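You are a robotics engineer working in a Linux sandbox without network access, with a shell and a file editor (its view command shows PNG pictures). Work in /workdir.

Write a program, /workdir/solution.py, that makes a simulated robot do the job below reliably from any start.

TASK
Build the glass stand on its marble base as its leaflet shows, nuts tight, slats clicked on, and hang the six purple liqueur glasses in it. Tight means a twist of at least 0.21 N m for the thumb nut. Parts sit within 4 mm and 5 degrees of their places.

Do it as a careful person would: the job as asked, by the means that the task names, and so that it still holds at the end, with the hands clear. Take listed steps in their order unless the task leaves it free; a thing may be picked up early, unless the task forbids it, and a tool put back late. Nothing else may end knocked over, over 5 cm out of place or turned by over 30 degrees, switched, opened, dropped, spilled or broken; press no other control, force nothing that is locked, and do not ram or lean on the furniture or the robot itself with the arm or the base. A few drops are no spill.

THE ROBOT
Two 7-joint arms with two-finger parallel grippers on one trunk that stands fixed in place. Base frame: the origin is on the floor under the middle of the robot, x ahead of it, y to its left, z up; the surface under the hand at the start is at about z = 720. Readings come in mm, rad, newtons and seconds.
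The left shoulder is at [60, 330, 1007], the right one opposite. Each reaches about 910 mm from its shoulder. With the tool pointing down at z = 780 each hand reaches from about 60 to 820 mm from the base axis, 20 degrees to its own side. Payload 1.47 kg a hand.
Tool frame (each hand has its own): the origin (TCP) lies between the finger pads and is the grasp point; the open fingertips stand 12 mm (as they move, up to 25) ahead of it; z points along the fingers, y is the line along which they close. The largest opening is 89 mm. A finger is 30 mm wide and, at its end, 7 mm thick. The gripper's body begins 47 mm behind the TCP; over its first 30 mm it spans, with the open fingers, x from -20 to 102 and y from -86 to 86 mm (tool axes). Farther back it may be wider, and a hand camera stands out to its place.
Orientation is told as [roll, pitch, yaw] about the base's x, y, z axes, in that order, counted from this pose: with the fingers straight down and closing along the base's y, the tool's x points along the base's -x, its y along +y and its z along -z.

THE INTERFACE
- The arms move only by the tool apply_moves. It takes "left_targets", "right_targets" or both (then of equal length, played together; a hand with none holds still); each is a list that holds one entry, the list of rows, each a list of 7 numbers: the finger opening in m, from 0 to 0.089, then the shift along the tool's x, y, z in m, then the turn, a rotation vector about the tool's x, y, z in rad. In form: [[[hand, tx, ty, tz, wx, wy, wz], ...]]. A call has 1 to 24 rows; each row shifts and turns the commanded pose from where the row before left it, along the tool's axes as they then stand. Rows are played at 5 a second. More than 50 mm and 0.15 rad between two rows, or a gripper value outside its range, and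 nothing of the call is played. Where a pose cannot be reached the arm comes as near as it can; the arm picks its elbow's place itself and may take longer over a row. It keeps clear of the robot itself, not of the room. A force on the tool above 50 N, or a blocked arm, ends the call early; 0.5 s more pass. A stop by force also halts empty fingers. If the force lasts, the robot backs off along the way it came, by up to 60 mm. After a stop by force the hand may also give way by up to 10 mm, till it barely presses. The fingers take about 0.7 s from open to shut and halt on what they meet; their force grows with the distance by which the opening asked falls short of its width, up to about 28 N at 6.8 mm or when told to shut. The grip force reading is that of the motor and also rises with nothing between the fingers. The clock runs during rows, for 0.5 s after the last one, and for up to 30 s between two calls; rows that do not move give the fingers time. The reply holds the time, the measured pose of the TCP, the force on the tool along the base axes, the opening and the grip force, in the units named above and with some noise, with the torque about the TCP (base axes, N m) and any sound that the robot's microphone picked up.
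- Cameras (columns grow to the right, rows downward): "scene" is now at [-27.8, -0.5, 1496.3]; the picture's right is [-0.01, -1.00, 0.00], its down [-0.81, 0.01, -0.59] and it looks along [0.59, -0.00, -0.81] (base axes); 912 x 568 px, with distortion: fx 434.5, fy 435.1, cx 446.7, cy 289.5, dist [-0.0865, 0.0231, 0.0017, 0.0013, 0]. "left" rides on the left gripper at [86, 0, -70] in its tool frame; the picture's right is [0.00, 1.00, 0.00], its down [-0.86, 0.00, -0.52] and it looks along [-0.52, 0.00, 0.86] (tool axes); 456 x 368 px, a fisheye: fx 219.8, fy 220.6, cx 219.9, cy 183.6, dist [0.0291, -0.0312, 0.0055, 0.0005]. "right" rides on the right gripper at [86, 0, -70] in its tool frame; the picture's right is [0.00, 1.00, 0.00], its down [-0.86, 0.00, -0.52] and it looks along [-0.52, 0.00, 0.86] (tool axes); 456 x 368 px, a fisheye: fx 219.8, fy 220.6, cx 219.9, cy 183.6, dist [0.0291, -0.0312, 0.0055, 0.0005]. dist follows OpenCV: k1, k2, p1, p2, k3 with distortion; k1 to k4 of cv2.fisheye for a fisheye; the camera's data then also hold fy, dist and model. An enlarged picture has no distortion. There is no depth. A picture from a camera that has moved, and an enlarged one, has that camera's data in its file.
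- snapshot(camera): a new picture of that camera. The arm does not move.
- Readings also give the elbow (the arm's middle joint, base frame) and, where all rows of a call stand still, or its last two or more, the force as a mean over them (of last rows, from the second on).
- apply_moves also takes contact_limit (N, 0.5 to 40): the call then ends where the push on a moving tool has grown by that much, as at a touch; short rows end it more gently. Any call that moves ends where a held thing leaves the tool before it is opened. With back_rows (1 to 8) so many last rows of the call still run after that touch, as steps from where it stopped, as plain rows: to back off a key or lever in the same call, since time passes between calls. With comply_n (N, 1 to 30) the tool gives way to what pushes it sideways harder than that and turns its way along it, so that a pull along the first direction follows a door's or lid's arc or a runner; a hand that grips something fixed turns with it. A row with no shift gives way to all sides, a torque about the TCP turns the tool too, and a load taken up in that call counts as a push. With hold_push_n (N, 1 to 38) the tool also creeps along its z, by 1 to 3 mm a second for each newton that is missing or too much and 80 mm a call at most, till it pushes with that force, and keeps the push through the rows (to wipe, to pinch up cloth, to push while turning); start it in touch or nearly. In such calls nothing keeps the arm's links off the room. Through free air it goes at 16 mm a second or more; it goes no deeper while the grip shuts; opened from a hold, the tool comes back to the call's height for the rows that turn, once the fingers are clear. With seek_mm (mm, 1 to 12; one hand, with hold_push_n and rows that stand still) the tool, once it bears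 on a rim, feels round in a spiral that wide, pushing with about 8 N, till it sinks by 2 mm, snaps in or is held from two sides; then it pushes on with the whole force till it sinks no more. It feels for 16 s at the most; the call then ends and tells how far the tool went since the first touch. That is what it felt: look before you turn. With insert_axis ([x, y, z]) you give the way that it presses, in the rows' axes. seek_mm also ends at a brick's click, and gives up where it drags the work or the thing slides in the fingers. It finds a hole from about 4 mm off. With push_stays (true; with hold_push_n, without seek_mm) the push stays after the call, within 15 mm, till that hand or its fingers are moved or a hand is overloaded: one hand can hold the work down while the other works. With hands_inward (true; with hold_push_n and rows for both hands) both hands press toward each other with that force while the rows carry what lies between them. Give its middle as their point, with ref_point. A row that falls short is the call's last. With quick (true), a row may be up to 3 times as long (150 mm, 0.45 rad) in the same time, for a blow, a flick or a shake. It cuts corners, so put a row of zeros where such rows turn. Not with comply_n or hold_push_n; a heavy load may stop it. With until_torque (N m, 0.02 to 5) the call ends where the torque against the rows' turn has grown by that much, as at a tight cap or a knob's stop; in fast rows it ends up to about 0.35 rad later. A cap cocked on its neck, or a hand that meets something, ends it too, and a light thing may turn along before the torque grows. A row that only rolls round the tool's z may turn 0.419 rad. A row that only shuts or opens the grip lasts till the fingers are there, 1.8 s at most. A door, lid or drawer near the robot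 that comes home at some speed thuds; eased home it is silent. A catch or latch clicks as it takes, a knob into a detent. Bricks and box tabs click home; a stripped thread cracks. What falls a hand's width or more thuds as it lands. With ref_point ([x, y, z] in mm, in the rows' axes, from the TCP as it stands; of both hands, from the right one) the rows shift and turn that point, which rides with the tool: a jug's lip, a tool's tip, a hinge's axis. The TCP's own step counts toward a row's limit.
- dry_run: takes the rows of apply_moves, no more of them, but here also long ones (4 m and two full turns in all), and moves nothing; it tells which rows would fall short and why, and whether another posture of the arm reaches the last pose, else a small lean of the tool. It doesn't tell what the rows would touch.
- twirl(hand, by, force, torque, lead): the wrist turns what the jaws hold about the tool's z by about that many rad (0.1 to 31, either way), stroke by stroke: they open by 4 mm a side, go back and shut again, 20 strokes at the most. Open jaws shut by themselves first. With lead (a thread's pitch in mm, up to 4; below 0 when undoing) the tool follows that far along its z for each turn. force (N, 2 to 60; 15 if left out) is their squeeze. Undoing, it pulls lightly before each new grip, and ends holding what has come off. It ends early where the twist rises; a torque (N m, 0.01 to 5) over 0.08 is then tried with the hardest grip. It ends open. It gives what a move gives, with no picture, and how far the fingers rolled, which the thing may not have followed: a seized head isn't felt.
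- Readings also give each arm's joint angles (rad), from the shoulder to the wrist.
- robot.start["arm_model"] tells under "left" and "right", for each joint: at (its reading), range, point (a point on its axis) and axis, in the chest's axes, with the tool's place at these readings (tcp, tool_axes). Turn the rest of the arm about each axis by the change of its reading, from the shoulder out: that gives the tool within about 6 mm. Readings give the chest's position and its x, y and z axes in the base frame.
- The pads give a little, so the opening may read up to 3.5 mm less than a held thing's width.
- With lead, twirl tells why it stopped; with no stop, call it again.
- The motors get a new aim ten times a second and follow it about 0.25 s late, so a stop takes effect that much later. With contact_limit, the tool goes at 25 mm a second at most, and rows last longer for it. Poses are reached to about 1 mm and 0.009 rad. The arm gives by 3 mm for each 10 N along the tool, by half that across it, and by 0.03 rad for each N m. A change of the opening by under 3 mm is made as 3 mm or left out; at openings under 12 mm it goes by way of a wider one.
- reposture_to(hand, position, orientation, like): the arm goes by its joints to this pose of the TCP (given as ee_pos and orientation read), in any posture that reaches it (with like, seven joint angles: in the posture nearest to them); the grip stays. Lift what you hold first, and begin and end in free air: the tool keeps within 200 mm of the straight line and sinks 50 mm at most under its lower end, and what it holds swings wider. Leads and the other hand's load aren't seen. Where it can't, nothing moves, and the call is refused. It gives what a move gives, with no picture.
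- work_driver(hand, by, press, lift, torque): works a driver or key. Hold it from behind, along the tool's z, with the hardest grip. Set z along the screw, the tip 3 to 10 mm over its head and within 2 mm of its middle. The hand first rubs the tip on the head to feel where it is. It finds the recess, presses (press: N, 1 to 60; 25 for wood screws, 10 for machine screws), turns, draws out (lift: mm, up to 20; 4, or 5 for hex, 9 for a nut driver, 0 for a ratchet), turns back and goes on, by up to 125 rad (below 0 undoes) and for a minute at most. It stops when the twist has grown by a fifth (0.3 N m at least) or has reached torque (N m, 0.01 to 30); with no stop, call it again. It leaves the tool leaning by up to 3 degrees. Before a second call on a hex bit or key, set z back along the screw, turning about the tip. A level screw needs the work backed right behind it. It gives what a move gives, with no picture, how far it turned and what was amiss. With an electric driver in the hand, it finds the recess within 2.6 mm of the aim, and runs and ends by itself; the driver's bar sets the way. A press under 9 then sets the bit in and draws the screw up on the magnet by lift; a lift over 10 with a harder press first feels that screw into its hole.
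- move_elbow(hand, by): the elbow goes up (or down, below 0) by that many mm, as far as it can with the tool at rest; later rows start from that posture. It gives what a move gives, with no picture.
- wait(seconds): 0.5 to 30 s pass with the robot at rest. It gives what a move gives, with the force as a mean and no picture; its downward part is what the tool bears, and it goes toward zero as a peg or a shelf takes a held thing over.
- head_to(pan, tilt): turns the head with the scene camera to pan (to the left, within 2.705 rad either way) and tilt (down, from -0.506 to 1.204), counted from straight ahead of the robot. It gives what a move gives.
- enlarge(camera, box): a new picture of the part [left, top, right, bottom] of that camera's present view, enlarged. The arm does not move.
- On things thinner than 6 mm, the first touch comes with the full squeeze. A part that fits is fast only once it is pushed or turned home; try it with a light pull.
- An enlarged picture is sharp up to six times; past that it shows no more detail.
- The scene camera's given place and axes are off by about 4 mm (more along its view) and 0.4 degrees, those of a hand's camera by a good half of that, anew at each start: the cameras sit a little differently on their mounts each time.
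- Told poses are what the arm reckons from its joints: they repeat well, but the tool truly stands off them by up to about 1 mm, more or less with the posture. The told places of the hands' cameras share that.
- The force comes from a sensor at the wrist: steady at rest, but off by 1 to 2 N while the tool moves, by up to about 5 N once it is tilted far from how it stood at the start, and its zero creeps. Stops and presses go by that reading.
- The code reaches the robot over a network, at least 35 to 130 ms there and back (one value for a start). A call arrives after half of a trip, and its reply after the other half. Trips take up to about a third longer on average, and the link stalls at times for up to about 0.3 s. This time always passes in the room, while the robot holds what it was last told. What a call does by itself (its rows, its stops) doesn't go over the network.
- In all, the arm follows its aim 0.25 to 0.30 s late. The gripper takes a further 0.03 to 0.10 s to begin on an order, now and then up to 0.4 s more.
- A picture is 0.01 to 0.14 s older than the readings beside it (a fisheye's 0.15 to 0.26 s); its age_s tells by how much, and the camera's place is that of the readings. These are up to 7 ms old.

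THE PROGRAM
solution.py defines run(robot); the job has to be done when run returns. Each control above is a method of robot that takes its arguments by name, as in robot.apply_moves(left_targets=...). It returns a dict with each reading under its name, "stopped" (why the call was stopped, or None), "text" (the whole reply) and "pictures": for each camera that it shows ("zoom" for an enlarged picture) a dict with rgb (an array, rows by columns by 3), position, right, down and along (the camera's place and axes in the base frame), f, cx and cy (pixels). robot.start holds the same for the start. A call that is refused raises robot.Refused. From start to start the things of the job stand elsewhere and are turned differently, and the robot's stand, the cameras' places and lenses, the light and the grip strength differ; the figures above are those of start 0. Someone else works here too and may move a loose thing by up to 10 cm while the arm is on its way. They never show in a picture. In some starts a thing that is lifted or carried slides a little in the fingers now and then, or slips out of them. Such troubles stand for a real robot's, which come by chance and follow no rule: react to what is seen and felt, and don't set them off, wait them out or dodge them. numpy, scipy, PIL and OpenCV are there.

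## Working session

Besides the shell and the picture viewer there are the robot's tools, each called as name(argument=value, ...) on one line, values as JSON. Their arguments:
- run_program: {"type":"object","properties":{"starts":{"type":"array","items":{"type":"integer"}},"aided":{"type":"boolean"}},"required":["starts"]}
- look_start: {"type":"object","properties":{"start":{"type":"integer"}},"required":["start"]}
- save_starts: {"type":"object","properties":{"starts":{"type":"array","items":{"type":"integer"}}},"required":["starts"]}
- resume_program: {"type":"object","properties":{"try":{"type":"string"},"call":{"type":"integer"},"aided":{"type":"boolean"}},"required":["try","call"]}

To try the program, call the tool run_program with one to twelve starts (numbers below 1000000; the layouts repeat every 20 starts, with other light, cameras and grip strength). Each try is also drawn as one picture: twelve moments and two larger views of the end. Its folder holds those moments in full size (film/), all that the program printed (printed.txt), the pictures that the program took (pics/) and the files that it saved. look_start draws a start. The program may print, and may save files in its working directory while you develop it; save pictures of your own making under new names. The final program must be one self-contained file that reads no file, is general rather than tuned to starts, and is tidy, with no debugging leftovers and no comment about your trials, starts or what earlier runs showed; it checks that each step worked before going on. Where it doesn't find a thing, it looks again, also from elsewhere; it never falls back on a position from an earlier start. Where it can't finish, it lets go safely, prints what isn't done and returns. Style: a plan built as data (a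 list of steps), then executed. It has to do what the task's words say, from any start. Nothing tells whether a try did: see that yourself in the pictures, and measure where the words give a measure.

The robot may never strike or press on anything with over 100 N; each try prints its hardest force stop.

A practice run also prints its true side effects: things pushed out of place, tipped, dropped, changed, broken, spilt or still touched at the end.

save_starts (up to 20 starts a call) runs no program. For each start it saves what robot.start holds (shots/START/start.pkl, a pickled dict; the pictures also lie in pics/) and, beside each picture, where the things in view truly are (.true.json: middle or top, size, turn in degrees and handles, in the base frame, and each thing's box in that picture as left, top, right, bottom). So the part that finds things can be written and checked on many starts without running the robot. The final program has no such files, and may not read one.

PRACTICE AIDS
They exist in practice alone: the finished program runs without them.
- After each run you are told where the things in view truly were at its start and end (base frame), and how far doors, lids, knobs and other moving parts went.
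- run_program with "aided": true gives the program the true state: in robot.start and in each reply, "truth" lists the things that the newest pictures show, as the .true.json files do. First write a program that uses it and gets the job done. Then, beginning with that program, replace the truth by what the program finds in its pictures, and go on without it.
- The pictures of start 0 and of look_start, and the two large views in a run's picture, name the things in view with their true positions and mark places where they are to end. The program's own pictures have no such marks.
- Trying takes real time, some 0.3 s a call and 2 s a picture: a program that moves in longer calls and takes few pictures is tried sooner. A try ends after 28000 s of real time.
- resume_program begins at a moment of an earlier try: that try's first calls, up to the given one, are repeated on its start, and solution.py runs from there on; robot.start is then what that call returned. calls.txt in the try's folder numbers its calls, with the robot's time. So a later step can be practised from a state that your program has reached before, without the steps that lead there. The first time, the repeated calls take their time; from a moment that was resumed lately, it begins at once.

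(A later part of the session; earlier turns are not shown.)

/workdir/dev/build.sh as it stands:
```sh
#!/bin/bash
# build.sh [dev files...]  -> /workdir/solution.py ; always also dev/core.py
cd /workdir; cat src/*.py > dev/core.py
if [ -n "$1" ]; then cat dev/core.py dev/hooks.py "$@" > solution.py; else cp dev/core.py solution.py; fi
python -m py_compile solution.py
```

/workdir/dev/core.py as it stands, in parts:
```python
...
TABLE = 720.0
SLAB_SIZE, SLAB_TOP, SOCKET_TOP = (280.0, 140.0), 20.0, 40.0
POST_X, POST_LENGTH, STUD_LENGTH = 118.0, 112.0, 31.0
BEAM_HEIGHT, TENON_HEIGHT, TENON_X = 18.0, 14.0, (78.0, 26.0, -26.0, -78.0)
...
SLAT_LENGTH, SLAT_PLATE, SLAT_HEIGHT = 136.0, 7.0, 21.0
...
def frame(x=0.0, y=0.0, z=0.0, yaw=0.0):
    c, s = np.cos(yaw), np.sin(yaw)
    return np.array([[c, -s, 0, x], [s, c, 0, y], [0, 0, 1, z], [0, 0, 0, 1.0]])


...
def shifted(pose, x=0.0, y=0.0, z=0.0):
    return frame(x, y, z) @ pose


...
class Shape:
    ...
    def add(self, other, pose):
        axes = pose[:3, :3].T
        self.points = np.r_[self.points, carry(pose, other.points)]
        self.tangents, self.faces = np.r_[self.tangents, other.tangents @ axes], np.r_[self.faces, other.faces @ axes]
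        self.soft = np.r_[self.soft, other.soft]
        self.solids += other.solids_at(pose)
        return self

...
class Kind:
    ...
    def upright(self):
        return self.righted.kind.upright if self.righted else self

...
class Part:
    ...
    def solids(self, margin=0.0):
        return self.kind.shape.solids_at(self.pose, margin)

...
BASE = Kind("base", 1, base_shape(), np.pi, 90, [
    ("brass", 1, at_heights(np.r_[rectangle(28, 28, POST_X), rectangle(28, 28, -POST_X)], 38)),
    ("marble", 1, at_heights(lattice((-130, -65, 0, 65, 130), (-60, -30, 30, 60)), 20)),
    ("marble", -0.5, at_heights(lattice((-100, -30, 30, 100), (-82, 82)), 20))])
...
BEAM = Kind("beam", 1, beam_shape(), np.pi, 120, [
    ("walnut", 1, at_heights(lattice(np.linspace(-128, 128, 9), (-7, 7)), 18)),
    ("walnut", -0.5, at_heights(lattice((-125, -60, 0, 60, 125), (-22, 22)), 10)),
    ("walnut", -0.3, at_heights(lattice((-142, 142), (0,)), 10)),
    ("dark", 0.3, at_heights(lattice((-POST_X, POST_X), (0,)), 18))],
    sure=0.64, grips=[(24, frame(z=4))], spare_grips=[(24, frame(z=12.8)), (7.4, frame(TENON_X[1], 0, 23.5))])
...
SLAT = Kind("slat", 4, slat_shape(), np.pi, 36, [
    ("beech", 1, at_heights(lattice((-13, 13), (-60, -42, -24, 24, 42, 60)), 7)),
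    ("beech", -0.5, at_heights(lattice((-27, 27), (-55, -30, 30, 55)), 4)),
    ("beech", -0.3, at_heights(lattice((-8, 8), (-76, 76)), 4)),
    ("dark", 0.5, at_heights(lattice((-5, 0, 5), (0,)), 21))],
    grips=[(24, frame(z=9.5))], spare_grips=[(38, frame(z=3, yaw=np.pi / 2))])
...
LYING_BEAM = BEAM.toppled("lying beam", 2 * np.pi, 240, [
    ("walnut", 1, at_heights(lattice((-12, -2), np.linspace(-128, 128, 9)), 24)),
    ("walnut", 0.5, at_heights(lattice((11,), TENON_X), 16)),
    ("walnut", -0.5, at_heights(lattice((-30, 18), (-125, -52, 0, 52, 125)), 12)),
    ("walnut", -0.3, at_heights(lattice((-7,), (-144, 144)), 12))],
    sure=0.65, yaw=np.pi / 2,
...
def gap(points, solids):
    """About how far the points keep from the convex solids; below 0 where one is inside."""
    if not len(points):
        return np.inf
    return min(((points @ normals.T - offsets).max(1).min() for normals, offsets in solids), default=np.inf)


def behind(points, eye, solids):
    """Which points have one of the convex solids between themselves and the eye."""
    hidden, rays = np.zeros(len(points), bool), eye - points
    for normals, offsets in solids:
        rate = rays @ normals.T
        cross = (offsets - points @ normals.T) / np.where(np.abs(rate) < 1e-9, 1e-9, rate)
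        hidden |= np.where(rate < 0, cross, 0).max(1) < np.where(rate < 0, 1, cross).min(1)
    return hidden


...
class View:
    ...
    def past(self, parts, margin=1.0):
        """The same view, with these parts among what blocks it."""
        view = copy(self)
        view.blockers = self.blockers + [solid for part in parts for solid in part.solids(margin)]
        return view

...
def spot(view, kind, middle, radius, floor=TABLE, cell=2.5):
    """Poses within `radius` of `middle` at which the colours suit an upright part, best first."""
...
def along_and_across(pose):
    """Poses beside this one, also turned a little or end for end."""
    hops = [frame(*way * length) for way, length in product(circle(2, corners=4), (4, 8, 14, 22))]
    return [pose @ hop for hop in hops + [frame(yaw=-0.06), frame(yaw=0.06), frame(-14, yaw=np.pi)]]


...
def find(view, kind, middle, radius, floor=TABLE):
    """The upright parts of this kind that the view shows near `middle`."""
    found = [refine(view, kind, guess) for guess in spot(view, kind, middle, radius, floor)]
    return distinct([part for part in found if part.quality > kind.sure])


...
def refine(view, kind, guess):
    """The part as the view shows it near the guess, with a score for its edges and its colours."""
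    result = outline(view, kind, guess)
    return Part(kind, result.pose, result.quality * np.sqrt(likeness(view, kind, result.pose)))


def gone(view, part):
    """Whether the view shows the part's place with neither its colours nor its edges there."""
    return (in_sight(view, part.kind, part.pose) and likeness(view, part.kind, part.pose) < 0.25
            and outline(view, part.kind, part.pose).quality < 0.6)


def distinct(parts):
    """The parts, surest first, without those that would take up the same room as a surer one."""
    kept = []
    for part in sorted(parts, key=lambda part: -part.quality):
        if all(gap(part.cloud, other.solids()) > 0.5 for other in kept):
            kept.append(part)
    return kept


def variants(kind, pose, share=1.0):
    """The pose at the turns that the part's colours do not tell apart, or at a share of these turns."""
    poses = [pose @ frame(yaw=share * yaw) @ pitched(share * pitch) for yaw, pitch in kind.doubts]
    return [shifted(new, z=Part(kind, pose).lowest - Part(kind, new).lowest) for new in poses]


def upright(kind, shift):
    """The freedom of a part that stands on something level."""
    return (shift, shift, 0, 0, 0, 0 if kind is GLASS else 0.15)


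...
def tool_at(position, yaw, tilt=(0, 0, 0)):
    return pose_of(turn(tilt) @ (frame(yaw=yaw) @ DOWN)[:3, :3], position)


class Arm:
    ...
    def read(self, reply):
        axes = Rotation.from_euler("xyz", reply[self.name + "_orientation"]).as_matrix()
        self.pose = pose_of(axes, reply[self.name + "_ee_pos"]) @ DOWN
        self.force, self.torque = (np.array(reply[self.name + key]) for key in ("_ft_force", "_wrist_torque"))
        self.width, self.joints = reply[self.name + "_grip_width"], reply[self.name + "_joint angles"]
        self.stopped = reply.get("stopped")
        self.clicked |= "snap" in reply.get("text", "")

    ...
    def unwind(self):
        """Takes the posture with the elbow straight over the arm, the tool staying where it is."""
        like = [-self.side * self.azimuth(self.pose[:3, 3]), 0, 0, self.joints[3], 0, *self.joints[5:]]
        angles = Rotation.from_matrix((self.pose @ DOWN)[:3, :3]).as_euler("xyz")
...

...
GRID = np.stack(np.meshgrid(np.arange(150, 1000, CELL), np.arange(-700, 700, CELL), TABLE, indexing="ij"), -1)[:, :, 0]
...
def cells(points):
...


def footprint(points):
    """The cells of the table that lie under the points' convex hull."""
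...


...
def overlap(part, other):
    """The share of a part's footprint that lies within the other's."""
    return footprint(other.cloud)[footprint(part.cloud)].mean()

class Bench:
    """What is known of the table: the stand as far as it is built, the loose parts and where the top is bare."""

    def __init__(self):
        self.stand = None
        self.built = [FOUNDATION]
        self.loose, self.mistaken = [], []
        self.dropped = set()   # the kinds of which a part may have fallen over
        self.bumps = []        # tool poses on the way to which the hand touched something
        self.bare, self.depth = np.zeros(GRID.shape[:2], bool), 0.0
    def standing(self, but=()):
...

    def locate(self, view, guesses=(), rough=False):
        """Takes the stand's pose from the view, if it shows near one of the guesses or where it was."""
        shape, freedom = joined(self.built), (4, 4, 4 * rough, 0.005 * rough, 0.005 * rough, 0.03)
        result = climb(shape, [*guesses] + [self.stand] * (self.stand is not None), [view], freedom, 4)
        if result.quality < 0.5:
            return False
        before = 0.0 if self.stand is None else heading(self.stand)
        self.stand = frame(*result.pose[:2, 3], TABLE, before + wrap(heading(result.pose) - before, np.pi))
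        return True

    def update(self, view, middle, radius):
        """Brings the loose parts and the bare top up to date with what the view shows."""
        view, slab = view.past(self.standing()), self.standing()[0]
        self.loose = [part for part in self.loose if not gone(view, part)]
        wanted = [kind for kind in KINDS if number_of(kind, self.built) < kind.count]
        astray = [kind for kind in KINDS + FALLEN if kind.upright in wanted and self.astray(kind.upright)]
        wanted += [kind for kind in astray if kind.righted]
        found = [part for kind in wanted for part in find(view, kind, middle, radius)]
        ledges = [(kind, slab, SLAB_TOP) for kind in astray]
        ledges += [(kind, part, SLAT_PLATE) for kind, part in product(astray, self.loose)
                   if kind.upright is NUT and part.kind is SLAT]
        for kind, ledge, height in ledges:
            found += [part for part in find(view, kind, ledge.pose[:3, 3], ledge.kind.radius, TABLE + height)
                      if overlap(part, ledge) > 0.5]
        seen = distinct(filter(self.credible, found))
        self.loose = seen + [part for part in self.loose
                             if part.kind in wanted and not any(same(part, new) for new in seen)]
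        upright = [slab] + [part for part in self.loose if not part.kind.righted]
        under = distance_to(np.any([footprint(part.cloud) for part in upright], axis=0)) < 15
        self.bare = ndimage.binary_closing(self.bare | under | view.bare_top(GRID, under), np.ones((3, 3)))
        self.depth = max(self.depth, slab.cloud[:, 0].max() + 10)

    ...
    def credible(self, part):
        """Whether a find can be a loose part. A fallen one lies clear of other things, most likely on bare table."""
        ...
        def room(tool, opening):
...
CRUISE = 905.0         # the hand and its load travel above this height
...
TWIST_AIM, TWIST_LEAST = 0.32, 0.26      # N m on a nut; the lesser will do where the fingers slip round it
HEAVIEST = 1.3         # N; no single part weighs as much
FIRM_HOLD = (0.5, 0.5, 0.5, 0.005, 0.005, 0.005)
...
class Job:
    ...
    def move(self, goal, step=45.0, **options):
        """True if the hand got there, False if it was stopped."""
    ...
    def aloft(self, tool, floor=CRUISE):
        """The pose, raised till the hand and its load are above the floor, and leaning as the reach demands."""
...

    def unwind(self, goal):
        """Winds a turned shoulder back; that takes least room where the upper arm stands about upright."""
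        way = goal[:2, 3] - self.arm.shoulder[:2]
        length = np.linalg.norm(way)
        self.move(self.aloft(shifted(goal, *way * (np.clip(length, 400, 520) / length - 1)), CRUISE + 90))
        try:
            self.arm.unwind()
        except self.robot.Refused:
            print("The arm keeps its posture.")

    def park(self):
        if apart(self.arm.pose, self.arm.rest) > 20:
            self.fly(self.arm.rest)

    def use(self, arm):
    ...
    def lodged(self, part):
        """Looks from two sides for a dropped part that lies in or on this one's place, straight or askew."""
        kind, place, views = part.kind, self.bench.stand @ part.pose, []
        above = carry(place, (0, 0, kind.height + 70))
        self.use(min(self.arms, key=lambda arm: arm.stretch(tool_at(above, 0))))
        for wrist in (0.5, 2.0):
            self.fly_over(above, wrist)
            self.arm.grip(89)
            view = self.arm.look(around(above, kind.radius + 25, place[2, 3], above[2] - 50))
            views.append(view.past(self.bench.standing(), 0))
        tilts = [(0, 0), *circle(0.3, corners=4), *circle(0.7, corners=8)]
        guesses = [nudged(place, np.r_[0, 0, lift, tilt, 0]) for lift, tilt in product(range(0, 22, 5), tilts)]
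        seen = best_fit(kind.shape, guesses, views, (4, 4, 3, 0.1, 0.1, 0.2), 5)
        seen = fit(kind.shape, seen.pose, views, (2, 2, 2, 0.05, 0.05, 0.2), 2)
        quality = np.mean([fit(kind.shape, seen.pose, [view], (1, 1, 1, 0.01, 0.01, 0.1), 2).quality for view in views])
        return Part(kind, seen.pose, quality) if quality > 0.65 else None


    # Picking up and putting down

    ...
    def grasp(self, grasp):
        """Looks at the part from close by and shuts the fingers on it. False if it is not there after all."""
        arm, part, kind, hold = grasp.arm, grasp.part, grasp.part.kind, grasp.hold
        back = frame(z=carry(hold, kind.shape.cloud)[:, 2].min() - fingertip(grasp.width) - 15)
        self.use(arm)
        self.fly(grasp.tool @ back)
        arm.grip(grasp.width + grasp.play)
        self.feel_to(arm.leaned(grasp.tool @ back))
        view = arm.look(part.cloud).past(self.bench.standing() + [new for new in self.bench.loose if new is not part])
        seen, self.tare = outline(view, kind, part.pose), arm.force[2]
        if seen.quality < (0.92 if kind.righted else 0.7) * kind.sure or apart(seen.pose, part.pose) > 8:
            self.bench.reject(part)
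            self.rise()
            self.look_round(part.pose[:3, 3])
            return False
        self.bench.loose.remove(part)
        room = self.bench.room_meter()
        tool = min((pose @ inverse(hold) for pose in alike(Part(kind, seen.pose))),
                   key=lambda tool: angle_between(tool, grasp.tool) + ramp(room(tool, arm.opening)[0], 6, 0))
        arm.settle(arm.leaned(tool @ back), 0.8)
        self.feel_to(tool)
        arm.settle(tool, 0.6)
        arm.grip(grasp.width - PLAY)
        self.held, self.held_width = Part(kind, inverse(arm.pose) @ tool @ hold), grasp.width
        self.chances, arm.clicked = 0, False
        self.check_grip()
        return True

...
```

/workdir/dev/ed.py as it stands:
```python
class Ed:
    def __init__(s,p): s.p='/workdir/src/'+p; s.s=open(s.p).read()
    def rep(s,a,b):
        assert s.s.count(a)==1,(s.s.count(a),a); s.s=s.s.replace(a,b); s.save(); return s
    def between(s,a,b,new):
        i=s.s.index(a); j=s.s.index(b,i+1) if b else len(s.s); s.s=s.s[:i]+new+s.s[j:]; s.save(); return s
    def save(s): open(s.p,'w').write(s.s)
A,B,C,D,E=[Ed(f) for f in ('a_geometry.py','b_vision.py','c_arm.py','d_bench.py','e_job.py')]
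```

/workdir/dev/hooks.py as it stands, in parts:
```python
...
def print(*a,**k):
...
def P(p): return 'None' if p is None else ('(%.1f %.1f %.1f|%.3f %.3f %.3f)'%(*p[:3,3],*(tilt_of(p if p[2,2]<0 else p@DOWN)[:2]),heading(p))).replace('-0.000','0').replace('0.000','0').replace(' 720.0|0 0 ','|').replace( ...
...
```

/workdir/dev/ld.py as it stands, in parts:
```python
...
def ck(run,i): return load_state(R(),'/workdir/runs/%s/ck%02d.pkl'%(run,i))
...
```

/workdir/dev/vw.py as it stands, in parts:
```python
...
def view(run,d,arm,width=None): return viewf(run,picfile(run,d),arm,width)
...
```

```bash
cd /workdir; cat > /tmp/e.py <<'EOF'
from ed import *
E.rep("HEAVIEST = 1.3 ","HEAVIEST = 1.5 ")
E.between("    def unwind(self, goal):","    def park(self):",'''    def unwind(self, goal):
        """Winds a turned shoulder back; that takes least room where the upper arm stands about upright."""
        arm = self.arm
        way = goal[:2, 3] - arm.shoulder[:2]
        length = np.linalg.norm(way)
        near_by = shifted(goal, *way * (np.clip(length, 400, 520) / length - 1))
        for pose in (near_by, tool_at(arm.shoulder + (410, 0, 90), 0.7 * arm.side)):
            self.move(self.aloft(pose, CRUISE + 90))
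            try:
                return arm.unwind()
            except self.robot.Refused:
                print("The arm finds no room here to change its posture.")

''')
E.rep('''if quality > 0.65 else None


''','''if quality > 0.65 else None

''')
B.rep('''    return [pose @ hop for hop in hops + [frame(yaw=-0.06), frame(yaw=0.06), frame(-14, yaw=np.pi)]]
''','''    turns = [frame(yaw=-0.06), frame(yaw=0.06), frame(-TENON_HEIGHT, yaw=np.pi), frame(-STUD_LENGTH, yaw=np.pi)]
    return [pose @ hop for hop in hops + turns]
''')
D.rep('''class Bench:
''','''def borne(part, ledges):
    """Whether the part could lie on these without tipping off."""
    support = footprint(part.cloud) & np.any([footprint(ledge.cloud) for ledge in ledges], axis=0)
    return support.any() and footprint(GRID[support])[cells(part.pose[:3, 3])]


class Bench:
''')
D.rep('''        self.loose = [part for part in self.loose if not gone(view, part)]
''','''        self.loose = [part for part in self.loose if not gone(view.past(self.besides(part)), part)]
''')
D.between("        ledges = [(kind, slab, SLAB_TOP)","        seen = distinct(",'''        slats = [part for part in self.loose if part.kind is SLAT]
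        for kind in astray:
            on_slab = find(view, kind, slab.pose[:3, 3], BASE.radius, TABLE + SLAB_TOP)
            found += [part for part in on_slab if borne(part, [slab])]
            if slats and kind.upright is not SLAT:
                found += [part for part in find(view, kind, middle, radius, TABLE + SLAT_PLATE) if borne(part, slats)]
''')
D.rep('''    def locate(self, view, guesses=(), rough=False):''','''    def besides(self, part):
        return [other for other in self.loose if other is not part]

    def locate(self, view, guesses=(), rough=False):''')
E.rep("self.bench.standing() + [new for new in self.bench.loose if new is not part])","self.bench.standing() + self.bench.besides(part))")
EOF
cd dev; PYTHONPATH=. python /tmp/e.py; cd ..; dev/build.sh dev/none.py; awk 'length>120{print FILENAME": "FNR}' src/*.py; cat dev/ld.py dev/vw.py; W=150 dev/lf.sh 034_start184 5 5 '^l?b' | head -40
```

```text
import sys,types
src=open('/workdir/dev/core.py').read()+open('/workdir/dev/hooks.py').read()
m=types.ModuleType('solution'); sys.modules['solution']=m; exec(compile(src,'sol','exec'),m.__dict__)
globals().update({k:v for k,v in m.__dict__.items() if not k.startswith("__")}); from PIL import Image
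from builtins import print
class R:
    n=0; Refused=Exception
def ck(run,i): return load_state(R(),'/workdir/runs/%s/ck%02d.pkl'%(run,i))
def barepic(b):
    im=np.dstack([b.bare*160]*3).astype(np.uint8)
    for p in b.loose: im[footprint(p.cloud)]=dict(post=(255,0,0),beam=(255,128,0),nut=(255,255,0),slat=(0,255,255),glass=(255,0,255))[p.kind.upright.name]
    im[footprint(b.standing()[0].cloud)]=255
    return cv2.resize(im[::-1,::-1].copy(),None,fx=3,fy=3,interpolation=cv2.INTER_NEAREST)
from ld import *
import json,glob,re,functools
@functools.cache
def thumbs(run):
    fs=sorted(glob.glob('/workdir/runs/%s/pics/*_zoom.png'%run))
    return fs,np.array([np.asarray(Image.open(f).convert('RGB').resize((24,24),Image.BOX),float) for f in fs])
@functools.cache
def jobof(run): return ck(run,2 if glob.glob("/workdir/runs/%s/ck02*"%run) else 1)
def picfile(run,d):
    f=glob.glob('/workdir/runs/%s/d%03d_*'%(run,d))[0]; t=np.asarray(Image.open(f).resize((24,24),Image.BOX),float)
    fs,ts=thumbs(run); return fs[np.abs(ts-t)[...,[0,2]].mean((1,2,3)).argmin()]
def viewf(run,f,arm,width=None):
    pic=json.load(open(f[:-3]+'json')); pic['rgb']=np.asarray(Image.open(f).convert('RGB'))
    a=jobof(run).arms[arm=='right']; tool=camera_pose(pic)@inverse(a.mount)
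    hand=[] if width is None else [box_solid(tool,l-1.5,h+1.5) for l,h in finger_boxes(width)]+[box_solid(tool,(-32,-54,-250),(32,54,-49))]
    return View(pic,a.camera,hand),tool
def view(run,d,arm,width=None): return viewf(run,picfile(run,d),arm,width)
def nums(s): return [float(x) for x in re.findall(r'-?\d*\.?\d+',s)]
def holdpose(s):
    a=nums(s); return tool_at(a[:3],0,(a[3],a[4],0)) @ frame(yaw=0) if False else a
def holds(prefix,kindname=None):
    """(run,arm,kind,n,d,before,after,q)"""
    for f in sorted(glob.glob('/workdir/runs/%s_*/log.txt'%prefix)):
        run=f.split('/')[-2]
        for l in open(f):
            m=re.match(r'   grasp (\w+) (\w+)',l)
            if m: arm,kind=m.groups();n=0
            m=re.match(r'   hold  \((.*?)\) -> \((.*?)\) q([\d.]+) d(\d+)',l)
            if m:
                if kindname in (None,kind): yield run,arm,kind,n,int(m[4]),nums(m[1]),nums(m[2]),float(m[3])
                n+=1
def aspose(a):
    # inverse of hooks.P for a held part (z axis down in the tool frame)
    best=None
    p=tool_at(a[:3],a[5],(a[3],a[4],0))
    for _ in range(3): p=p@frame(yaw=-wrap(a[5]-heading(p)))
    return p
def overlay(v,shape,pose,name,scale=2):
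    im=cv2.resize(v.rgb,None,fx=scale,fy=scale,interpolation=cv2.INTER_CUBIC)
    pts=match_edges(v,shape,pose,3)[0]
    for u in v.project(carry(pose,pts))[::2]: cv2.circle(im,tuple(np.round(((u+.5)*scale-.5)*16).astype(int)),10,(0,255,0),-1,cv2.LINE_AA,4)
    Image.fromarray(im).save('/workdir/view/'+name); return '/workdir/view/'+name
STEP 5 lay the beam on the studs  call 333 t 848 real 2493
   upd d85 b(487,33)94*
   grasp left beam (487.4 32.9|0.009) tool (487.4 32.9 748.8|0 0 .009) room 10.6 play 9 wrist 0.62
   close (487.4 32.9|0.009) -> (487.2 31.2|0.007) q0.94 d86
   hold  (0.5 -0.2 29.1|-.002 .003 0) -> (0.6 0.1 29.4|-.002 .003 0) q0.92 d87
      #350   [487.8, 31.2, 896.3] F [0.0, -0.1, -1.1] w 27.2 |  | heard: thud
DROP beam rise at [487.  31. 867.] stand [  32. -112.  147.]
Trying to lay the beam on the studs: the beam slipped out of the fingers.
   upd d90
   LODGED None (-0.2 -2.2 -1.4|0.174 -0.259 .020) q0.40 d[93]
   SEARCH beam
   upd d96 lb(494,-34)74*
   SET ASIDE slat (487.6 -80.1|0.123)
   grasp right slat (487.8 -80.2|0.127) tool (487.8 -80.2 747.0|0 0 -1.444) room 13.2 play 9 wrist 1.97
   close (487.8 -80.2|0.127) -> (488.4 -81.1|0.126) q0.97 d100
   hold  (0.1 0.2 27.1|-.002 -.005 1.568) -> (-0.2 -0.1 27.7|-.002 -.003 1.569) q0.79 d101
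   hold  (-0.2 -0.1 27.7|-.002 -.003 1.569) -> (-0.3 -0.1 27.5|-.001 -.006 1.570) q0.80 d103
      #408  cont=2.5 [599.7, -339.0, 747.2] F [1.3, 0.5, -0.6] w 37.9 | row 8 (right hand): TOUCH |
   put down  (599.3 -339.5 792.0|-.003 -.012 3.140)
   upd d104
   SEARCH beam
   upd d115 lb(649,-349)77*
   SET ASIDE lying beam (649.0 -348.6|0.015)
   grasp right lying beam (649.0 -348.6|0.015) tool (668.3 -322.3 761.1|0.001 -.050 -3.127) room 8.6 play 9 wrist 3.14
   close (649.0 -348.6|0.015) -> (628.6 -342.6|-3.127) q0.74 d118
   upd d119
   grasped False w 26.0
   SEARCH beam
   upd d129 lb(648,-349)79*
   SET ASIDE lying beam (648.4 -348.9|0.014)
   grasp right lying beam (648.4 -348.9|0.014) tool (667.7 -322.6 761.1|0.001 -.050 -3.128) room 8.6 play 9 wrist 3.14
   close (648.4 -348.9|0.014) -> (629.3 -355.1|-3.126) q0.72 d132
   upd d133
   grasped False w 25.6
   SEARCH beam
Trying to lay the beam on the studs: no loose beam is to be seen.
   upd d147 lb(650,-350)79*
   LODGED None (-1.1 -1.1 -0.3|0.224 0.316 -.059) q0.39 d[149]
   SET ASIDE lying beam (650.3 -350.3|0.013)
   grasp right lying beam (650.3 -350.3|0.013) tool (669.6 -324.0 761.1|0.001 -.050 -3.128) room 8.6 play 9 wrist 3.14
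```

```bash
cd /workdir/dev; cat > t30.py <<'EOF'
from vw import *
import time,os
os.chdir('/tmp')
run='034_start184'
for d,arm in ((96,'right'),(96,'left'),(97,'right'),(98,'right')):
    job=ck(run,5); b=job.bench; b.dropped.add(BEAM); b.loose=[p for p in b.loose if p.kind is not BEAM]
    v,tool=view(run,d,arm,89); t=time.time(); b.update(v,np.array([494,-34,720.]),190)
    print(d,arm,tool[:3,3],[(p.kind.name,P(p.pose),round(p.quality,2)) for p in b.loose if p.kind.upright in (BEAM,SLAT)],time.time()-t)
EOF
python t30.py; python mo.py 2 34/184:96,97
```

```text
96 right [ 318.98  -85.96 1009.7 ] [('slat', '(565.3 -147.3|0.030)', np.float32(0.87)), ('slat', '(682.8 -139.2|2.563)', np.float32(0.76)), ('slat', '(487.0 -82.6|0.126)', np.float32(0.71)), ('slat', '(389.3 -84.5|2.615)', np.float32(0.58))] 78.63691473007202
96 left [ 317.91  -86.21 1011.24] [('slat', '(564.6 -145.0|0.030)', np.float32(0.87)), ('slat', '(681.2 -137.0|2.564)', np.float32(0.77)), ('slat', '(486.9 -81.0|0.127)', np.float32(0.71)), ('slat', '(389.8 -82.6|2.617)', np.float32(0.58))] 61.84454798698425
97 right [465.44  -8.07 928.48] [('slat', '(566.1 -144.8|0.031)', np.float32(0.85)), ('slat', '(487.8 -80.2|0.124)', np.float32(0.74)), ('slat', '(390.2 -82.6|2.608)', np.float32(0.7)), ('slat', '(682.0 -136.7|2.566)', np.float32(0.76))] 85.08629393577576
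98 right [465.55  -8.08 928.48] [('slat', '(566.0 -144.8|0.032)', np.float32(0.85)), ('slat', '(487.6 -80.1|0.123)', np.float32(0.74)), ('slat', '(390.2 -82.6|2.610)', np.float32(0.72)), ('slat', '(682.0 -136.7|2.566)', np.float32(0.76))] 92.27388310432434
```

View /tmp/m.png

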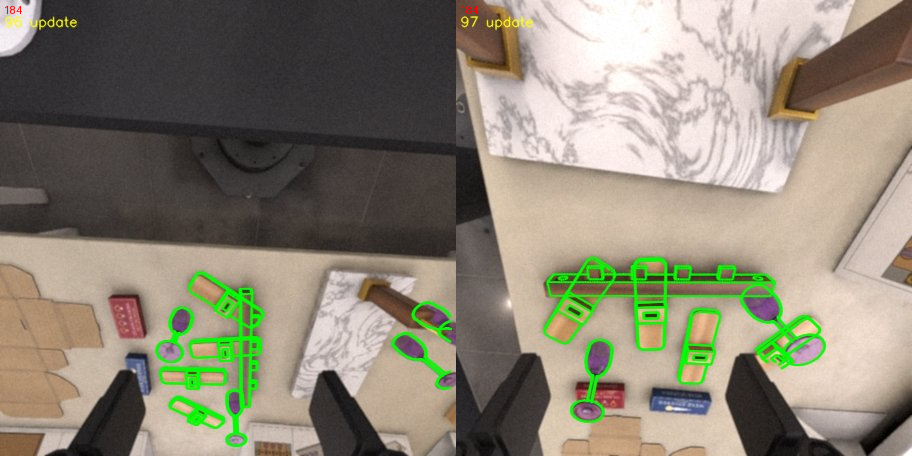

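```bash
cd /workdir/dev; cat > t30.py <<'EOF'
from vw import *
import time,os
os.chdir('/tmp')
run='034_start184'
for d,arm in ((96,'right'),(97,'right')):
    job=ck(run,5); b=job.bench; b.dropped.add(BEAM); b.loose=[p for p in b.loose if p.kind is not BEAM]
    slats=[p for p in b.loose if p.kind is SLAT]
    v,tool=view(run,d,arm,89); v=v.past(b.standing())
    for k in (BEAM,LYING_BEAM):
      for fl in (720,727):
        t=time.time(); 
        print(d,k.name,fl,[(P(p.pose),round(float(p.quality),2),b.credible(p),borne(p,slats),[round(gap(p.cloud,s.solids()),1) for s in slats]) for p in find(v,k,np.array([494,-34,720.]),190,fl)],round(time.time()-t,1))
EOF
python t30.py; uptime
```

```text
96 beam 720 [] 7.4
96 beam 727 [] 6.8
96 lying beam 720 [('(494.2 -33.8|1.659)', 0.75, True, np.True_, [np.float64(0.0), np.float64(0.0), np.float64(32.2), np.float64(80.0)])] 10.2
96 lying beam 727 [('(489.9 -34.7 727.0|0 0 1.661)', 0.81, True, np.True_, [np.float64(0.0), np.float64(0.0), np.float64(31.8), np.float64(83.2)])] 11.0
97 beam 720 [] 7.2
97 beam 727 [] 9.6
97 lying beam 720 [('(491.2 -34.6|1.668)', 0.7, True, np.True_, [np.float64(0.0), np.float64(0.0), np.float64(32.3), np.float64(82.6)])] 11.3
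97 lying beam 727 [('(490.6 -31.6 727.0|0 0 1.668)', 0.82, True, np.True_, [np.float64(0.0), np.float64(0.0), np.float64(35.3), np.float64(84.8)])] 12.7
 12:49:14 up  5:25,  0 users,  load average: 1.00, 0.75, 0.53
```

```bash
cd /workdir; cat > /tmp/e.py <<'EOF'
from ed import *
B.between("def distinct(parts):","def variants(","")
B.rep('''    """The upright parts of this kind that the view shows near `middle`."""
    found = [refine(view, kind, guess) for guess in spot(view, kind, middle, radius, floor)]
    return distinct([part for part in found if part.quality > kind.sure])
''','''    """The parts of this kind that the view shows near `middle`; one part may be found more than once."""
    found = [refine(view, kind, guess) for guess in spot(view, kind, middle, radius, floor)]
    return [part for part in found if part.quality > kind.sure]
''')
D.rep('''def borne(part, ledges):''','''def clash(part, other):
    """Whether two finds take up the same room. Only a fallen part is likely to touch another one."""
    space = gap(part.cloud, other.solids())
    if (part.kind.righted or other.kind.righted) and -3 < space < 0.5:
        return max(overlap(part, other), overlap(other, part)) > 0.35
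    return space < 0.5


def distinct(parts):
    """The finds, surest first, without those that clash with a surer one."""
    kept = []
    for part in sorted(parts, key=lambda part: -part.quality):
        if not any(clash(part, other) for other in kept):
            kept.append(part)
    return kept


def borne(part, ledges):''')
EOF
cd dev; PYTHONPATH=. python /tmp/e.py; cd ..; grep -n "find(\|distinct(" src/*.py; dev/build.sh dev/none.py; cd dev; cat > t30.py <<'EOF'
from vw import *
import time,os,cProfile,pstats
os.chdir('/tmp')
run='034_start184'
for d,arm in ((97,'right'),):
    job=ck(run,5); b=job.bench; b.dropped.add(BEAM); b.loose=[p for p in b.loose if p.kind is not BEAM]
    v,tool=view(run,d,arm,89); t=time.time(); cProfile.run('b.update(v,np.array([494,-34,720.]),190)','/tmp/prof')
    print(d,arm,tool[:3,3],[(p.kind.name,P(p.pose),round(p.quality,2)) for p in b.loose if p.kind.upright in (BEAM,SLAT)],time.time()-t)
pstats.Stats('/tmp/prof').sort_stats('tottime').print_stats(8)
EOF
python t30.py | cut -c1-400
```

```text
src/b_vision.py:257:def find(view, kind, middle, radius, floor=TABLE):
src/d_bench.py:90:def distinct(parts):
src/d_bench.py:139:        found = [part for kind in wanted for part in find(view, kind, middle, radius)]
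src/d_bench.py:142:            on_slab = find(view, kind, slab.pose[:3, 3], BASE.radius, TABLE + SLAB_TOP)
src/d_bench.py:145:                found += [part for part in find(view, kind, middle, radius, TABLE + SLAT_PLATE) if borne(part, slats)]
src/d_bench.py:146:        seen = distinct(filter(self.credible, found))
97 right [465.44  -8.07 928.48] [('slat', '(566.1 -144.8|0.031)', np.float32(0.85)), ('lying beam', '(490.6 -31.6 727.0|0 0 1.668)', np.float32(0.82)), ('slat', '(487.8 -80.2|0.124)', np.float32(0.74)), ('slat', '(390.2 -82.6|2.608)', np.float32(0.7)), ('slat', '(682.0 -136.7|2.566)', np.float32(0.76))] 93.1570873260498
Sun Jan  3 12:51:10 2027    /tmp/prof

         15047866 function calls (15007016 primitive calls) in 93.154 seconds

   Ordered by: internal time
   List reduced from 406 to 8 due to restriction <8>

   ncalls  tottime  percall  cumtime  percall filename:lineno(function)
  1221874   36.975    0.000   36.975    0.000 {method 'reduce' of 'numpy.ufunc' objects}
    38964   22.562    0.001   56.891    0.001 sol:447(behind)
    19297   10.160    0.001   81.981    0.004 sol:604(match_edges)
    58205    2.751    0.000    2.751    0.000 {remap}
   136984    2.390    0.000    2.557    0.000 sol:523(project)
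     3214    2.217    0.001   92.116    0.029 sol:642(fit)
   266260    1.339    0.000    1.390    0.000 sol:62(carry)
    19291    1.141    0.000    1.141    0.000 {built-in method scipy.ndimage._nd_image.correlate1d}
```

```bash
cd /workdir; cat > /tmp/e.py <<'EOF'
from ed import *
A.rep('''        rate = rays @ normals.T
        cross = (offsets - points @ normals.T) / np.where(np.abs(rate) < 1e-9, 1e-9, rate)
        hidden |= np.where(rate < 0, cross, 0).max(1) < np.where(rate < 0, 1, cross).min(1)
''','''        rate = normals @ rays.T
        cross = (offsets[:, None] - normals @ points.T) / np.where(np.abs(rate) < 1e-9, 1e-9, rate)
        hidden |= np.where(rate < 0, cross, 0).max(0) < np.where(rate < 0, 1, cross).min(0)
''')
EOF
cd dev; PYTHONPATH=. python /tmp/e.py; cd ..; dev/build.sh dev/none.py; cd dev; python t30.py | cut -c1-400; cd ..; python -m pyflakes dev/core.py 2>&1 | head; python - <<'EOF'
import re,collections
s=open('/workdir/dev/core.py').read()
names=re.findall(r'^\s*(?:def|class) (\w+)',s,re.M)+re.findall(r'\b([A-Z][A-Z_]+)\b',s)
for n in sorted(set(names)):
    if len(re.findall(r'\b'+n+r'\b',s))<2: print('unused',n)
EOF
```

```text
97 right [465.44  -8.07 928.48] [('slat', '(566.1 -144.8|0.031)', np.float32(0.85)), ('lying beam', '(490.6 -31.6 727.0|0 0 1.668)', np.float32(0.82)), ('slat', '(487.8 -80.2|0.124)', np.float32(0.74)), ('slat', '(390.2 -82.6|2.608)', np.float32(0.7)), ('slat', '(682.0 -136.7|2.566)', np.float32(0.76))] 55.621617794036865
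Sun Jan  3 12:52:15 2027    /tmp/prof

         15047866 function calls (15007016 primitive calls) in 55.619 seconds

   Ordered by: internal time
   List reduced from 406 to 8 due to restriction <8>

   ncalls  tottime  percall  cumtime  percall filename:lineno(function)
    38964   20.168    0.001   23.248    0.001 sol:447(behind)
    19297    9.443    0.000   45.607    0.002 sol:604(match_edges)
  1221874    5.606    0.000    5.606    0.000 {method 'reduce' of 'numpy.ufunc' objects}
    58205    2.331    0.000    2.331    0.000 {remap}
   136984    2.279    0.000    2.430    0.000 sol:523(project)
     3214    1.960    0.001   54.632    0.017 sol:642(fit)
   266260    1.269    0.000    1.315    0.000 sol:62(carry)
    19291    1.071    0.000    1.071    0.000 {built-in method scipy.ndimage._nd_image.correlate1d}


python3.13: No module named pyflakes
unused BORDER_CONSTANT
unused BORDER_REPLICATE
unused MORPH_GRADIENT
unused TCP
unused run
```

run_program(starts=[200,201,202,203,204,205,206,207,208,209,210,211])

```text
start 200: the program ran to its end; ended at 1265 s after 854 calls; force stops 0; side effects: none; picture: runs/036_start200/film.png
truly, at the start (base frame, mm): 
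truly, at the end (base frame, mm): marble base middle [533.0, -17.0, 740.0], turned -87.0 degrees; square post middle [652.0, -11.0, 811.0], turned -179.0 degrees; square post middle [415.0, -22.0, 811.0], turned -179.0 degrees; cross beam middle [534.0, -17.0, 868.0], turned -87.0 degrees; purple liqueur glass middle [480.0, 28.0, 826.0], turned 57.0 degrees; purple liqueur glass middle [536.0, -66.0, 826.0], turned 2.0 degrees; purple liqueur glass middle [588.0, -63.0, 826.0], turned 79.0 degrees; purple liqueur glass middle [584.0, 34.0, 826.0], turned 52.0 degrees; purple liqueur glass middle [532.0, 31.0, 826.0], turned 92.0 degrees; purple liqueur glass middle [484.0, -68.0, 826.0], turned 39.0 degrees; thumb nut middle [652.0, -11.0, 877.0], turned 39.0 degrees; thumb nut middle [415.0, -22.0, 877.0], turned 129.0 degrees; hanger slat middle [560.0, -16.0, 881.0], turned 92.0 degrees; hanger slat middle [456.0, -21.0, 881.0], turned 93.0 degrees; hanger slat middle [612.0, -14.0, 881.0], turned 93.0 degrees; hanger slat middle [508.0, -18.0, 881.0], turned -88.0 degrees
The stand is built and the six glasses hang in it.
END call 854 t 1265 real 1330

start 201: the program ran to its end; ended at 1128 s after 802 calls; force stops 0; side effects: none; picture: runs/036_start201/film.png
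truly, at the start (base frame, mm): 
truly, at the end (base frame, mm): marble base middle [380.0, 68.0, 740.0], turned -88.0 degrees; square post middle [498.0, 72.0, 811.0], turned -90.0 degrees; square post middle [262.0, 63.0, 811.0], turned -180.0 degrees; cross beam middle [381.0, 67.0, 868.0], turned -88.0 degrees; purple liqueur glass middle [331.0, 16.0, 826.0], turned -25.0 degrees; purple liqueur glass middle [383.0, 19.0, 826.0], turned 24.0 degrees; purple liqueur glass middle [434.0, 21.0, 826.0], turned 47.0 degrees; purple liqueur glass middle [327.0, 113.0, 826.0], turned 69.0 degrees; purple liqueur glass middle [431.0, 117.0, 826.0], turned 19.0 degrees; purple liqueur glass middle [379.0, 115.0, 826.0], turned 76.0 degrees; thumb nut middle [498.0, 72.0, 877.0], turned -81.0 degrees; thumb nut middle [262.0, 63.0, 877.0], turned 37.0 degrees; hanger slat middle [407.0, 68.0, 881.0], turned -88.0 degrees; hanger slat middle [355.0, 66.0, 881.0], turned 92.0 degrees; hanger slat middle [459.0, 69.0, 881.0], turned -88.0 degrees; hanger slat middle [303.0, 64.0, 881.0], turned -88.0 degrees
The stand is built and the six glasses hang in it.
END call 802 t 1128 real 1230

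start 202: the program ran to its end; ended at 1163 s after 780 calls; force stops 0; side effects: none; picture: runs/036_start202/film.png
truly, at the start (base frame, mm): 
truly, at the end (base frame, mm): marble base middle [419.0, 69.0, 740.0], turned -90.0 degrees; square post middle [301.0, 68.0, 811.0], turned 178.0 degrees; square post middle [537.0, 70.0, 811.0], turned 179.0 degrees; cross beam middle [420.0, 68.0, 868.0], turned -90.0 degrees; purple liqueur glass middle [368.0, 20.0, 826.0], turned 44.0 degrees; purple liqueur glass middle [472.0, 116.0, 826.0], turned 35.0 degrees; purple liqueur glass middle [420.0, 20.0, 826.0], turned 59.0 degrees; purple liqueur glass middle [420.0, 115.0, 826.0], turned 69.0 degrees; purple liqueur glass middle [368.0, 116.0, 826.0], turned 50.0 degrees; purple liqueur glass middle [472.0, 21.0, 826.0], turned 38.0 degrees; thumb nut middle [301.0, 68.0, 877.0], turned -112.0 degrees; thumb nut middle [537.0, 70.0, 877.0], turned 96.0 degrees; hanger slat middle [498.0, 69.0, 881.0], turned -90.0 degrees; hanger slat middle [394.0, 68.0, 881.0], turned -90.0 degrees; hanger slat middle [342.0, 68.0, 881.0], turned -90.0 degrees; hanger slat middle [446.0, 68.0, 881.0], turned -90.0 degrees
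The stand is built and the six glasses hang in it.
END call 780 t 1163 real 1247

start 203: the program ran to its end; ended at 1056 s after 751 calls; force stops 0; side effects: none; picture: runs/036_start203/film.png
truly, at the start (base frame, mm): 
truly, at the end (base frame, mm): marble base middle [466.0, -38.0, 740.0], turned 90.0 degrees; square post middle [348.0, -38.0, 811.0], turned -92.0 degrees; square post middle [584.0, -38.0, 811.0], turned -92.0 degrees; cross beam middle [467.0, -39.0, 868.0], turned -90.0 degrees; purple liqueur glass middle [467.0, -87.0, 826.0], turned 97.0 degrees; purple liqueur glass middle [520.0, -87.0, 826.0], turned -1.0 degrees; purple liqueur glass middle [415.0, -87.0, 826.0], turned 0.0 degrees; purple liqueur glass middle [416.0, 10.0, 826.0], turned 52.0 degrees; purple liqueur glass middle [519.0, 8.0, 826.0], turned 46.0 degrees; purple liqueur glass middle [467.0, 9.0, 826.0], turned 40.0 degrees; thumb nut middle [584.0, -38.0, 877.0], turned -174.0 degrees; thumb nut middle [348.0, -38.0, 877.0], turned -56.0 degrees; hanger slat middle [545.0, -39.0, 881.0], turned -90.0 degrees; hanger slat middle [493.0, -39.0, 881.0], turned -90.0 degrees; hanger slat middle [389.0, -39.0, 881.0], turned 90.0 degrees; hanger slat middle [441.0, -39.0, 881.0], turned -90.0 degrees
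The stand is built and the six glasses hang in it.
END call 751 t 1056 real 1156

start 204: the program ran to its end; ended at 1071 s after 737 calls; force stops 0; side effects: none; picture: runs/036_start204/film.png
truly, at the start (base frame, mm): 
truly, at the end (base frame, mm): marble base middle [462.0, 143.0, 740.0], turned -91.0 degrees; square post middle [580.0, 140.0, 811.0], turned -93.0 degrees; square post middle [344.0, 146.0, 811.0], turned 177.0 degrees; cross beam middle [463.0, 143.0, 868.0], turned -91.0 degrees; purple liqueur glass middle [462.0, 94.0, 826.0], turned -1.0 degrees; purple liqueur glass middle [515.0, 189.0, 826.0], turned -173.0 degrees; purple liqueur glass middle [514.0, 94.0, 826.0], turned 51.0 degrees; purple liqueur glass middle [409.0, 96.0, 826.0], turned 16.0 degrees; purple liqueur glass middle [412.0, 191.0, 826.0], turned 53.0 degrees; purple liqueur glass middle [464.0, 191.0, 826.0], turned 20.0 degrees; thumb nut middle [580.0, 140.0, 877.0], turned -145.0 degrees; thumb nut middle [344.0, 146.0, 877.0], turned -24.0 degrees; hanger slat middle [541.0, 141.0, 881.0], turned 89.0 degrees; hanger slat middle [489.0, 142.0, 881.0], turned -91.0 degrees; hanger slat middle [385.0, 144.0, 881.0], turned -91.0 degrees; hanger slat middle [437.0, 143.0, 881.0], turned -91.0 degrees
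The stand is built and the six glasses hang in it.
END call 737 t 1071 real 1206

start 205: the program ran to its end; ended at 1236 s after 738 calls; force stops 0; side effects: stems slat3 is still touched; picture: runs/036_start205/film.png
truly, at the start (base frame, mm): 
truly, at the end (base frame, mm): 
Trying to set the far nut on its stud: it does not go in.
Trying to set the far nut on its stud: it does not go in.
Trying to set the far nut on its stud: it does not go in.
Trying to set the far nut on its stud: it does not go in.
The arm finds no room here to change its posture.
The arm finds no room here to change its posture.
Trying to click on slat 4: the slat is not in its place.
Trying to click on slat 4: it has not clicked on.
Trying to click on slat 4: the marble base is not to be seen.
Trying to click on slat 4: the marble base is not to be seen.
Trying to click on slat 4: the stand is not where it was.
Not done: click on slat 4; hang glass 1 on the right; hang glass 2 on the right; hang glass 3 on the right; hang glass 1 on the left; hang glass 2 on the left; hang glass 3 on the left; check the glasses.
While stopping: something is in the way.
END call 738 t 1236 real 1535

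start 206: the program ran to its end; ended at 1327 s after 856 calls; force stops 0; side effects: none; picture: runs/036_start206/film.png
truly, at the start (base frame, mm): 
truly, at the end (base frame, mm): marble base middle [486.0, 33.0, 740.0], turned -90.0 degrees; square post middle [604.0, 33.0, 811.0], turned 178.0 degrees; square post middle [368.0, 34.0, 811.0], turned 178.0 degrees; cross beam middle [487.0, 33.0, 868.0], turned 90.0 degrees; purple liqueur glass middle [435.0, -15.0, 826.0], turned 14.0 degrees; purple liqueur glass middle [486.0, -15.0, 826.0], turned 7.0 degrees; purple liqueur glass middle [539.0, -16.0, 826.0], turned 17.0 degrees; purple liqueur glass middle [539.0, 82.0, 826.0], turned 19.0 degrees; purple liqueur glass middle [435.0, 82.0, 826.0], turned 29.0 degrees; purple liqueur glass middle [487.0, 81.0, 826.0], turned 61.0 degrees; thumb nut middle [604.0, 33.0, 877.0], turned -24.0 degrees; thumb nut middle [368.0, 34.0, 877.0], turned -82.0 degrees; hanger slat middle [461.0, 33.0, 881.0], turned -90.0 degrees; hanger slat middle [565.0, 32.0, 881.0], turned 90.0 degrees; hanger slat middle [513.0, 33.0, 881.0], turned -90.0 degrees; hanger slat middle [409.0, 33.0, 881.0], turned -90.0 degrees
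Trying to click on slat 2: the slat slipped out of the fingers.
Trying to click on slat 4: the slat slipped out of the fingers.
The stand is built and the six glasses hang in it.
END call 856 t 1326 real 1462

start 207: the program ran to its end; ended at 1114 s after 755 calls; force stops 0; side effects: none; picture: runs/036_start207/film.png
truly, at the start (base frame, mm): 
truly, at the end (base frame, mm): marble base middle [481.0, -60.0, 740.0], turned -90.0 degrees; square post middle [599.0, -60.0, 811.0], turned 88.0 degrees; square post middle [363.0, -59.0, 811.0], turned -92.0 degrees; cross beam middle [482.0, -60.0, 868.0], turned -90.0 degrees; purple liqueur glass middle [534.0, -109.0, 826.0], turned -8.0 degrees; purple liqueur glass middle [482.0, -109.0, 826.0], turned -6.0 degrees; purple liqueur glass middle [430.0, -108.0, 826.0], turned 48.0 degrees; purple liqueur glass middle [534.0, -12.0, 826.0], turned 86.0 degrees; purple liqueur glass middle [430.0, -11.0, 826.0], turned 94.0 degrees; purple liqueur glass middle [482.0, -13.0, 826.0], turned 59.0 degrees; thumb nut middle [599.0, -60.0, 877.0], turned -25.0 degrees; thumb nut middle [363.0, -59.0, 877.0], turned 127.0 degrees; hanger slat middle [560.0, -59.0, 881.0], turned -90.0 degrees; hanger slat middle [508.0, -60.0, 881.0], turned 90.0 degrees; hanger slat middle [456.0, -60.0, 881.0], turned 90.0 degrees; hanger slat middle [404.0, -60.0, 881.0], turned 90.0 degrees
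The arm finds no room here to change its posture.
The stand is built and the six glasses hang in it.
END call 755 t 1114 real 1236

start 208: the program ran to its end; ended at 1200 s after 792 calls; force stops 0; side effects: none; picture: runs/036_start208/film.png
truly, at the start (base frame, mm): 
truly, at the end (base frame, mm): marble base middle [451.0, 70.0, 740.0], turned -89.0 degrees; square post middle [333.0, 68.0, 811.0], turned -91.0 degrees; square post middle [568.0, 72.0, 811.0], turned 90.0 degrees; cross beam middle [451.0, 70.0, 868.0], turned -89.0 degrees; purple liqueur glass middle [504.0, 21.0, 826.0], turned 25.0 degrees; purple liqueur glass middle [453.0, 21.0, 826.0], turned -21.0 degrees; purple liqueur glass middle [400.0, 20.0, 826.0], turned 1.0 degrees; purple liqueur glass middle [398.0, 116.0, 826.0], turned 54.0 degrees; purple liqueur glass middle [451.0, 118.0, 826.0], turned 50.0 degrees; purple liqueur glass middle [502.0, 120.0, 826.0], turned 46.0 degrees; thumb nut middle [568.0, 72.0, 877.0], turned 128.0 degrees; thumb nut middle [333.0, 68.0, 877.0], turned -23.0 degrees; hanger slat middle [477.0, 70.0, 881.0], turned -89.0 degrees; hanger slat middle [529.0, 71.0, 881.0], turned -89.0 degrees; hanger slat middle [425.0, 69.0, 881.0], turned -89.0 degrees; hanger slat middle [373.0, 68.0, 881.0], turned 91.0 degrees
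Trying to stand the near post in its socket: the post slipped out of the fingers.
The arm finds no room here to change its posture.
The stand is built and the six glasses hang in it.
END call 792 t 1200 real 1321

start 209: the program ran to its end; ended at 1442 s after 872 calls; force stops 0; side effects: none; picture: runs/036_start209/film.png
truly, at the start (base frame, mm): 
truly, at the end (base frame, mm): marble base middle [478.0, 14.0, 740.0], turned -90.0 degrees; square post middle [359.0, 13.0, 811.0], turned 179.0 degrees; square post middle [596.0, 15.0, 811.0], turned 179.0 degrees; cross beam middle [478.0, 14.0, 868.0], turned -90.0 degrees; purple liqueur glass middle [530.0, -34.0, 826.0], turned 129.0 degrees; purple liqueur glass middle [479.0, -36.0, 826.0], turned 14.0 degrees; purple liqueur glass middle [426.0, -35.0, 826.0], turned 68.0 degrees; purple liqueur glass middle [529.0, 63.0, 826.0], turned 90.0 degrees; purple liqueur glass middle [478.0, 61.0, 826.0], turned 70.0 degrees; purple liqueur glass middle [427.0, 62.0, 826.0], turned 68.0 degrees; thumb nut middle [596.0, 15.0, 877.0], turned -24.0 degrees; thumb nut middle [359.0, 13.0, 877.0], turned -22.0 degrees; hanger slat middle [452.0, 13.0, 881.0], turned -90.0 degrees; hanger slat middle [556.0, 14.0, 881.0], turned -90.0 degrees; hanger slat middle [400.0, 13.0, 881.0], turned 90.0 degrees; hanger slat middle [504.0, 14.0, 881.0], turned 90.0 degrees
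Trying to click on slat 3: the slat slipped out of the fingers.
The stand is built and the six glasses hang in it.
END call 872 t 1442 real 1608

start 210: the program ran to its end; ended at 1284 s after 829 calls; force stops 0; side effects: none; picture: runs/036_start210/film.png
truly, at the start (base frame, mm): 
truly, at the end (base frame, mm): marble base middle [521.0, -39.0, 740.0], turned -88.0 degrees; square post middle [403.0, -43.0, 811.0], turned 180.0 degrees; square post middle [639.0, -36.0, 811.0], turned -180.0 degrees; cross beam middle [521.0, -40.0, 868.0], turned 92.0 degrees; purple liqueur glass middle [575.0, -86.0, 826.0], turned -10.0 degrees; purple liqueur glass middle [523.0, -89.0, 826.0], turned 52.0 degrees; purple liqueur glass middle [471.0, -90.0, 826.0], turned 75.0 degrees; purple liqueur glass middle [468.0, 6.0, 826.0], turned 69.0 degrees; purple liqueur glass middle [520.0, 8.0, 826.0], turned 63.0 degrees; purple liqueur glass middle [571.0, 10.0, 826.0], turned 70.0 degrees; thumb nut middle [639.0, -36.0, 877.0], turned -113.0 degrees; thumb nut middle [403.0, -43.0, 877.0], turned 8.0 degrees; hanger slat middle [495.0, -41.0, 881.0], turned -88.0 degrees; hanger slat middle [599.0, -38.0, 881.0], turned 91.0 degrees; hanger slat middle [547.0, -39.0, 881.0], turned 92.0 degrees; hanger slat middle [443.0, -42.0, 881.0], turned -89.0 degrees
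The stand is built and the six glasses hang in it.
END call 829 t 1284 real 1314

start 211: the program ran to its end; ended at 1071 s after 756 calls; force stops 0; side effects: none; picture: runs/036_start211/film.png
truly, at the start (base frame, mm): 
truly, at the end (base frame, mm): marble base middle [448.0, 130.0, 740.0], turned -95.0 degrees; square post middle [331.0, 140.0, 811.0], turned 173.0 degrees; square post middle [566.0, 120.0, 811.0], turned 174.0 degrees; cross beam middle [449.0, 129.0, 868.0], turned -95.0 degrees; purple liqueur glass middle [496.0, 77.0, 826.0], turned -5.0 degrees; purple liqueur glass middle [393.0, 86.0, 826.0], turned -8.0 degrees; purple liqueur glass middle [444.0, 81.0, 826.0], turned 8.0 degrees; purple liqueur glass middle [504.0, 172.0, 826.0], turned -140.0 degrees; purple liqueur glass middle [453.0, 176.0, 826.0], turned -118.0 degrees; purple liqueur glass middle [401.0, 181.0, 826.0], turned 26.0 degrees; thumb nut middle [331.0, 140.0, 877.0], turned 1.0 degrees; thumb nut middle [566.0, 120.0, 877.0], turned 61.0 degrees; hanger slat middle [423.0, 132.0, 881.0], turned -95.0 degrees; hanger slat middle [527.0, 123.0, 881.0], turned -95.0 degrees; hanger slat middle [475.0, 127.0, 881.0], turned -95.0 degrees; hanger slat middle [371.0, 136.0, 881.0], turned -95.0 degrees
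The stand is built and the six glasses hang in it.
END call 756 t 1071 real 1183
```

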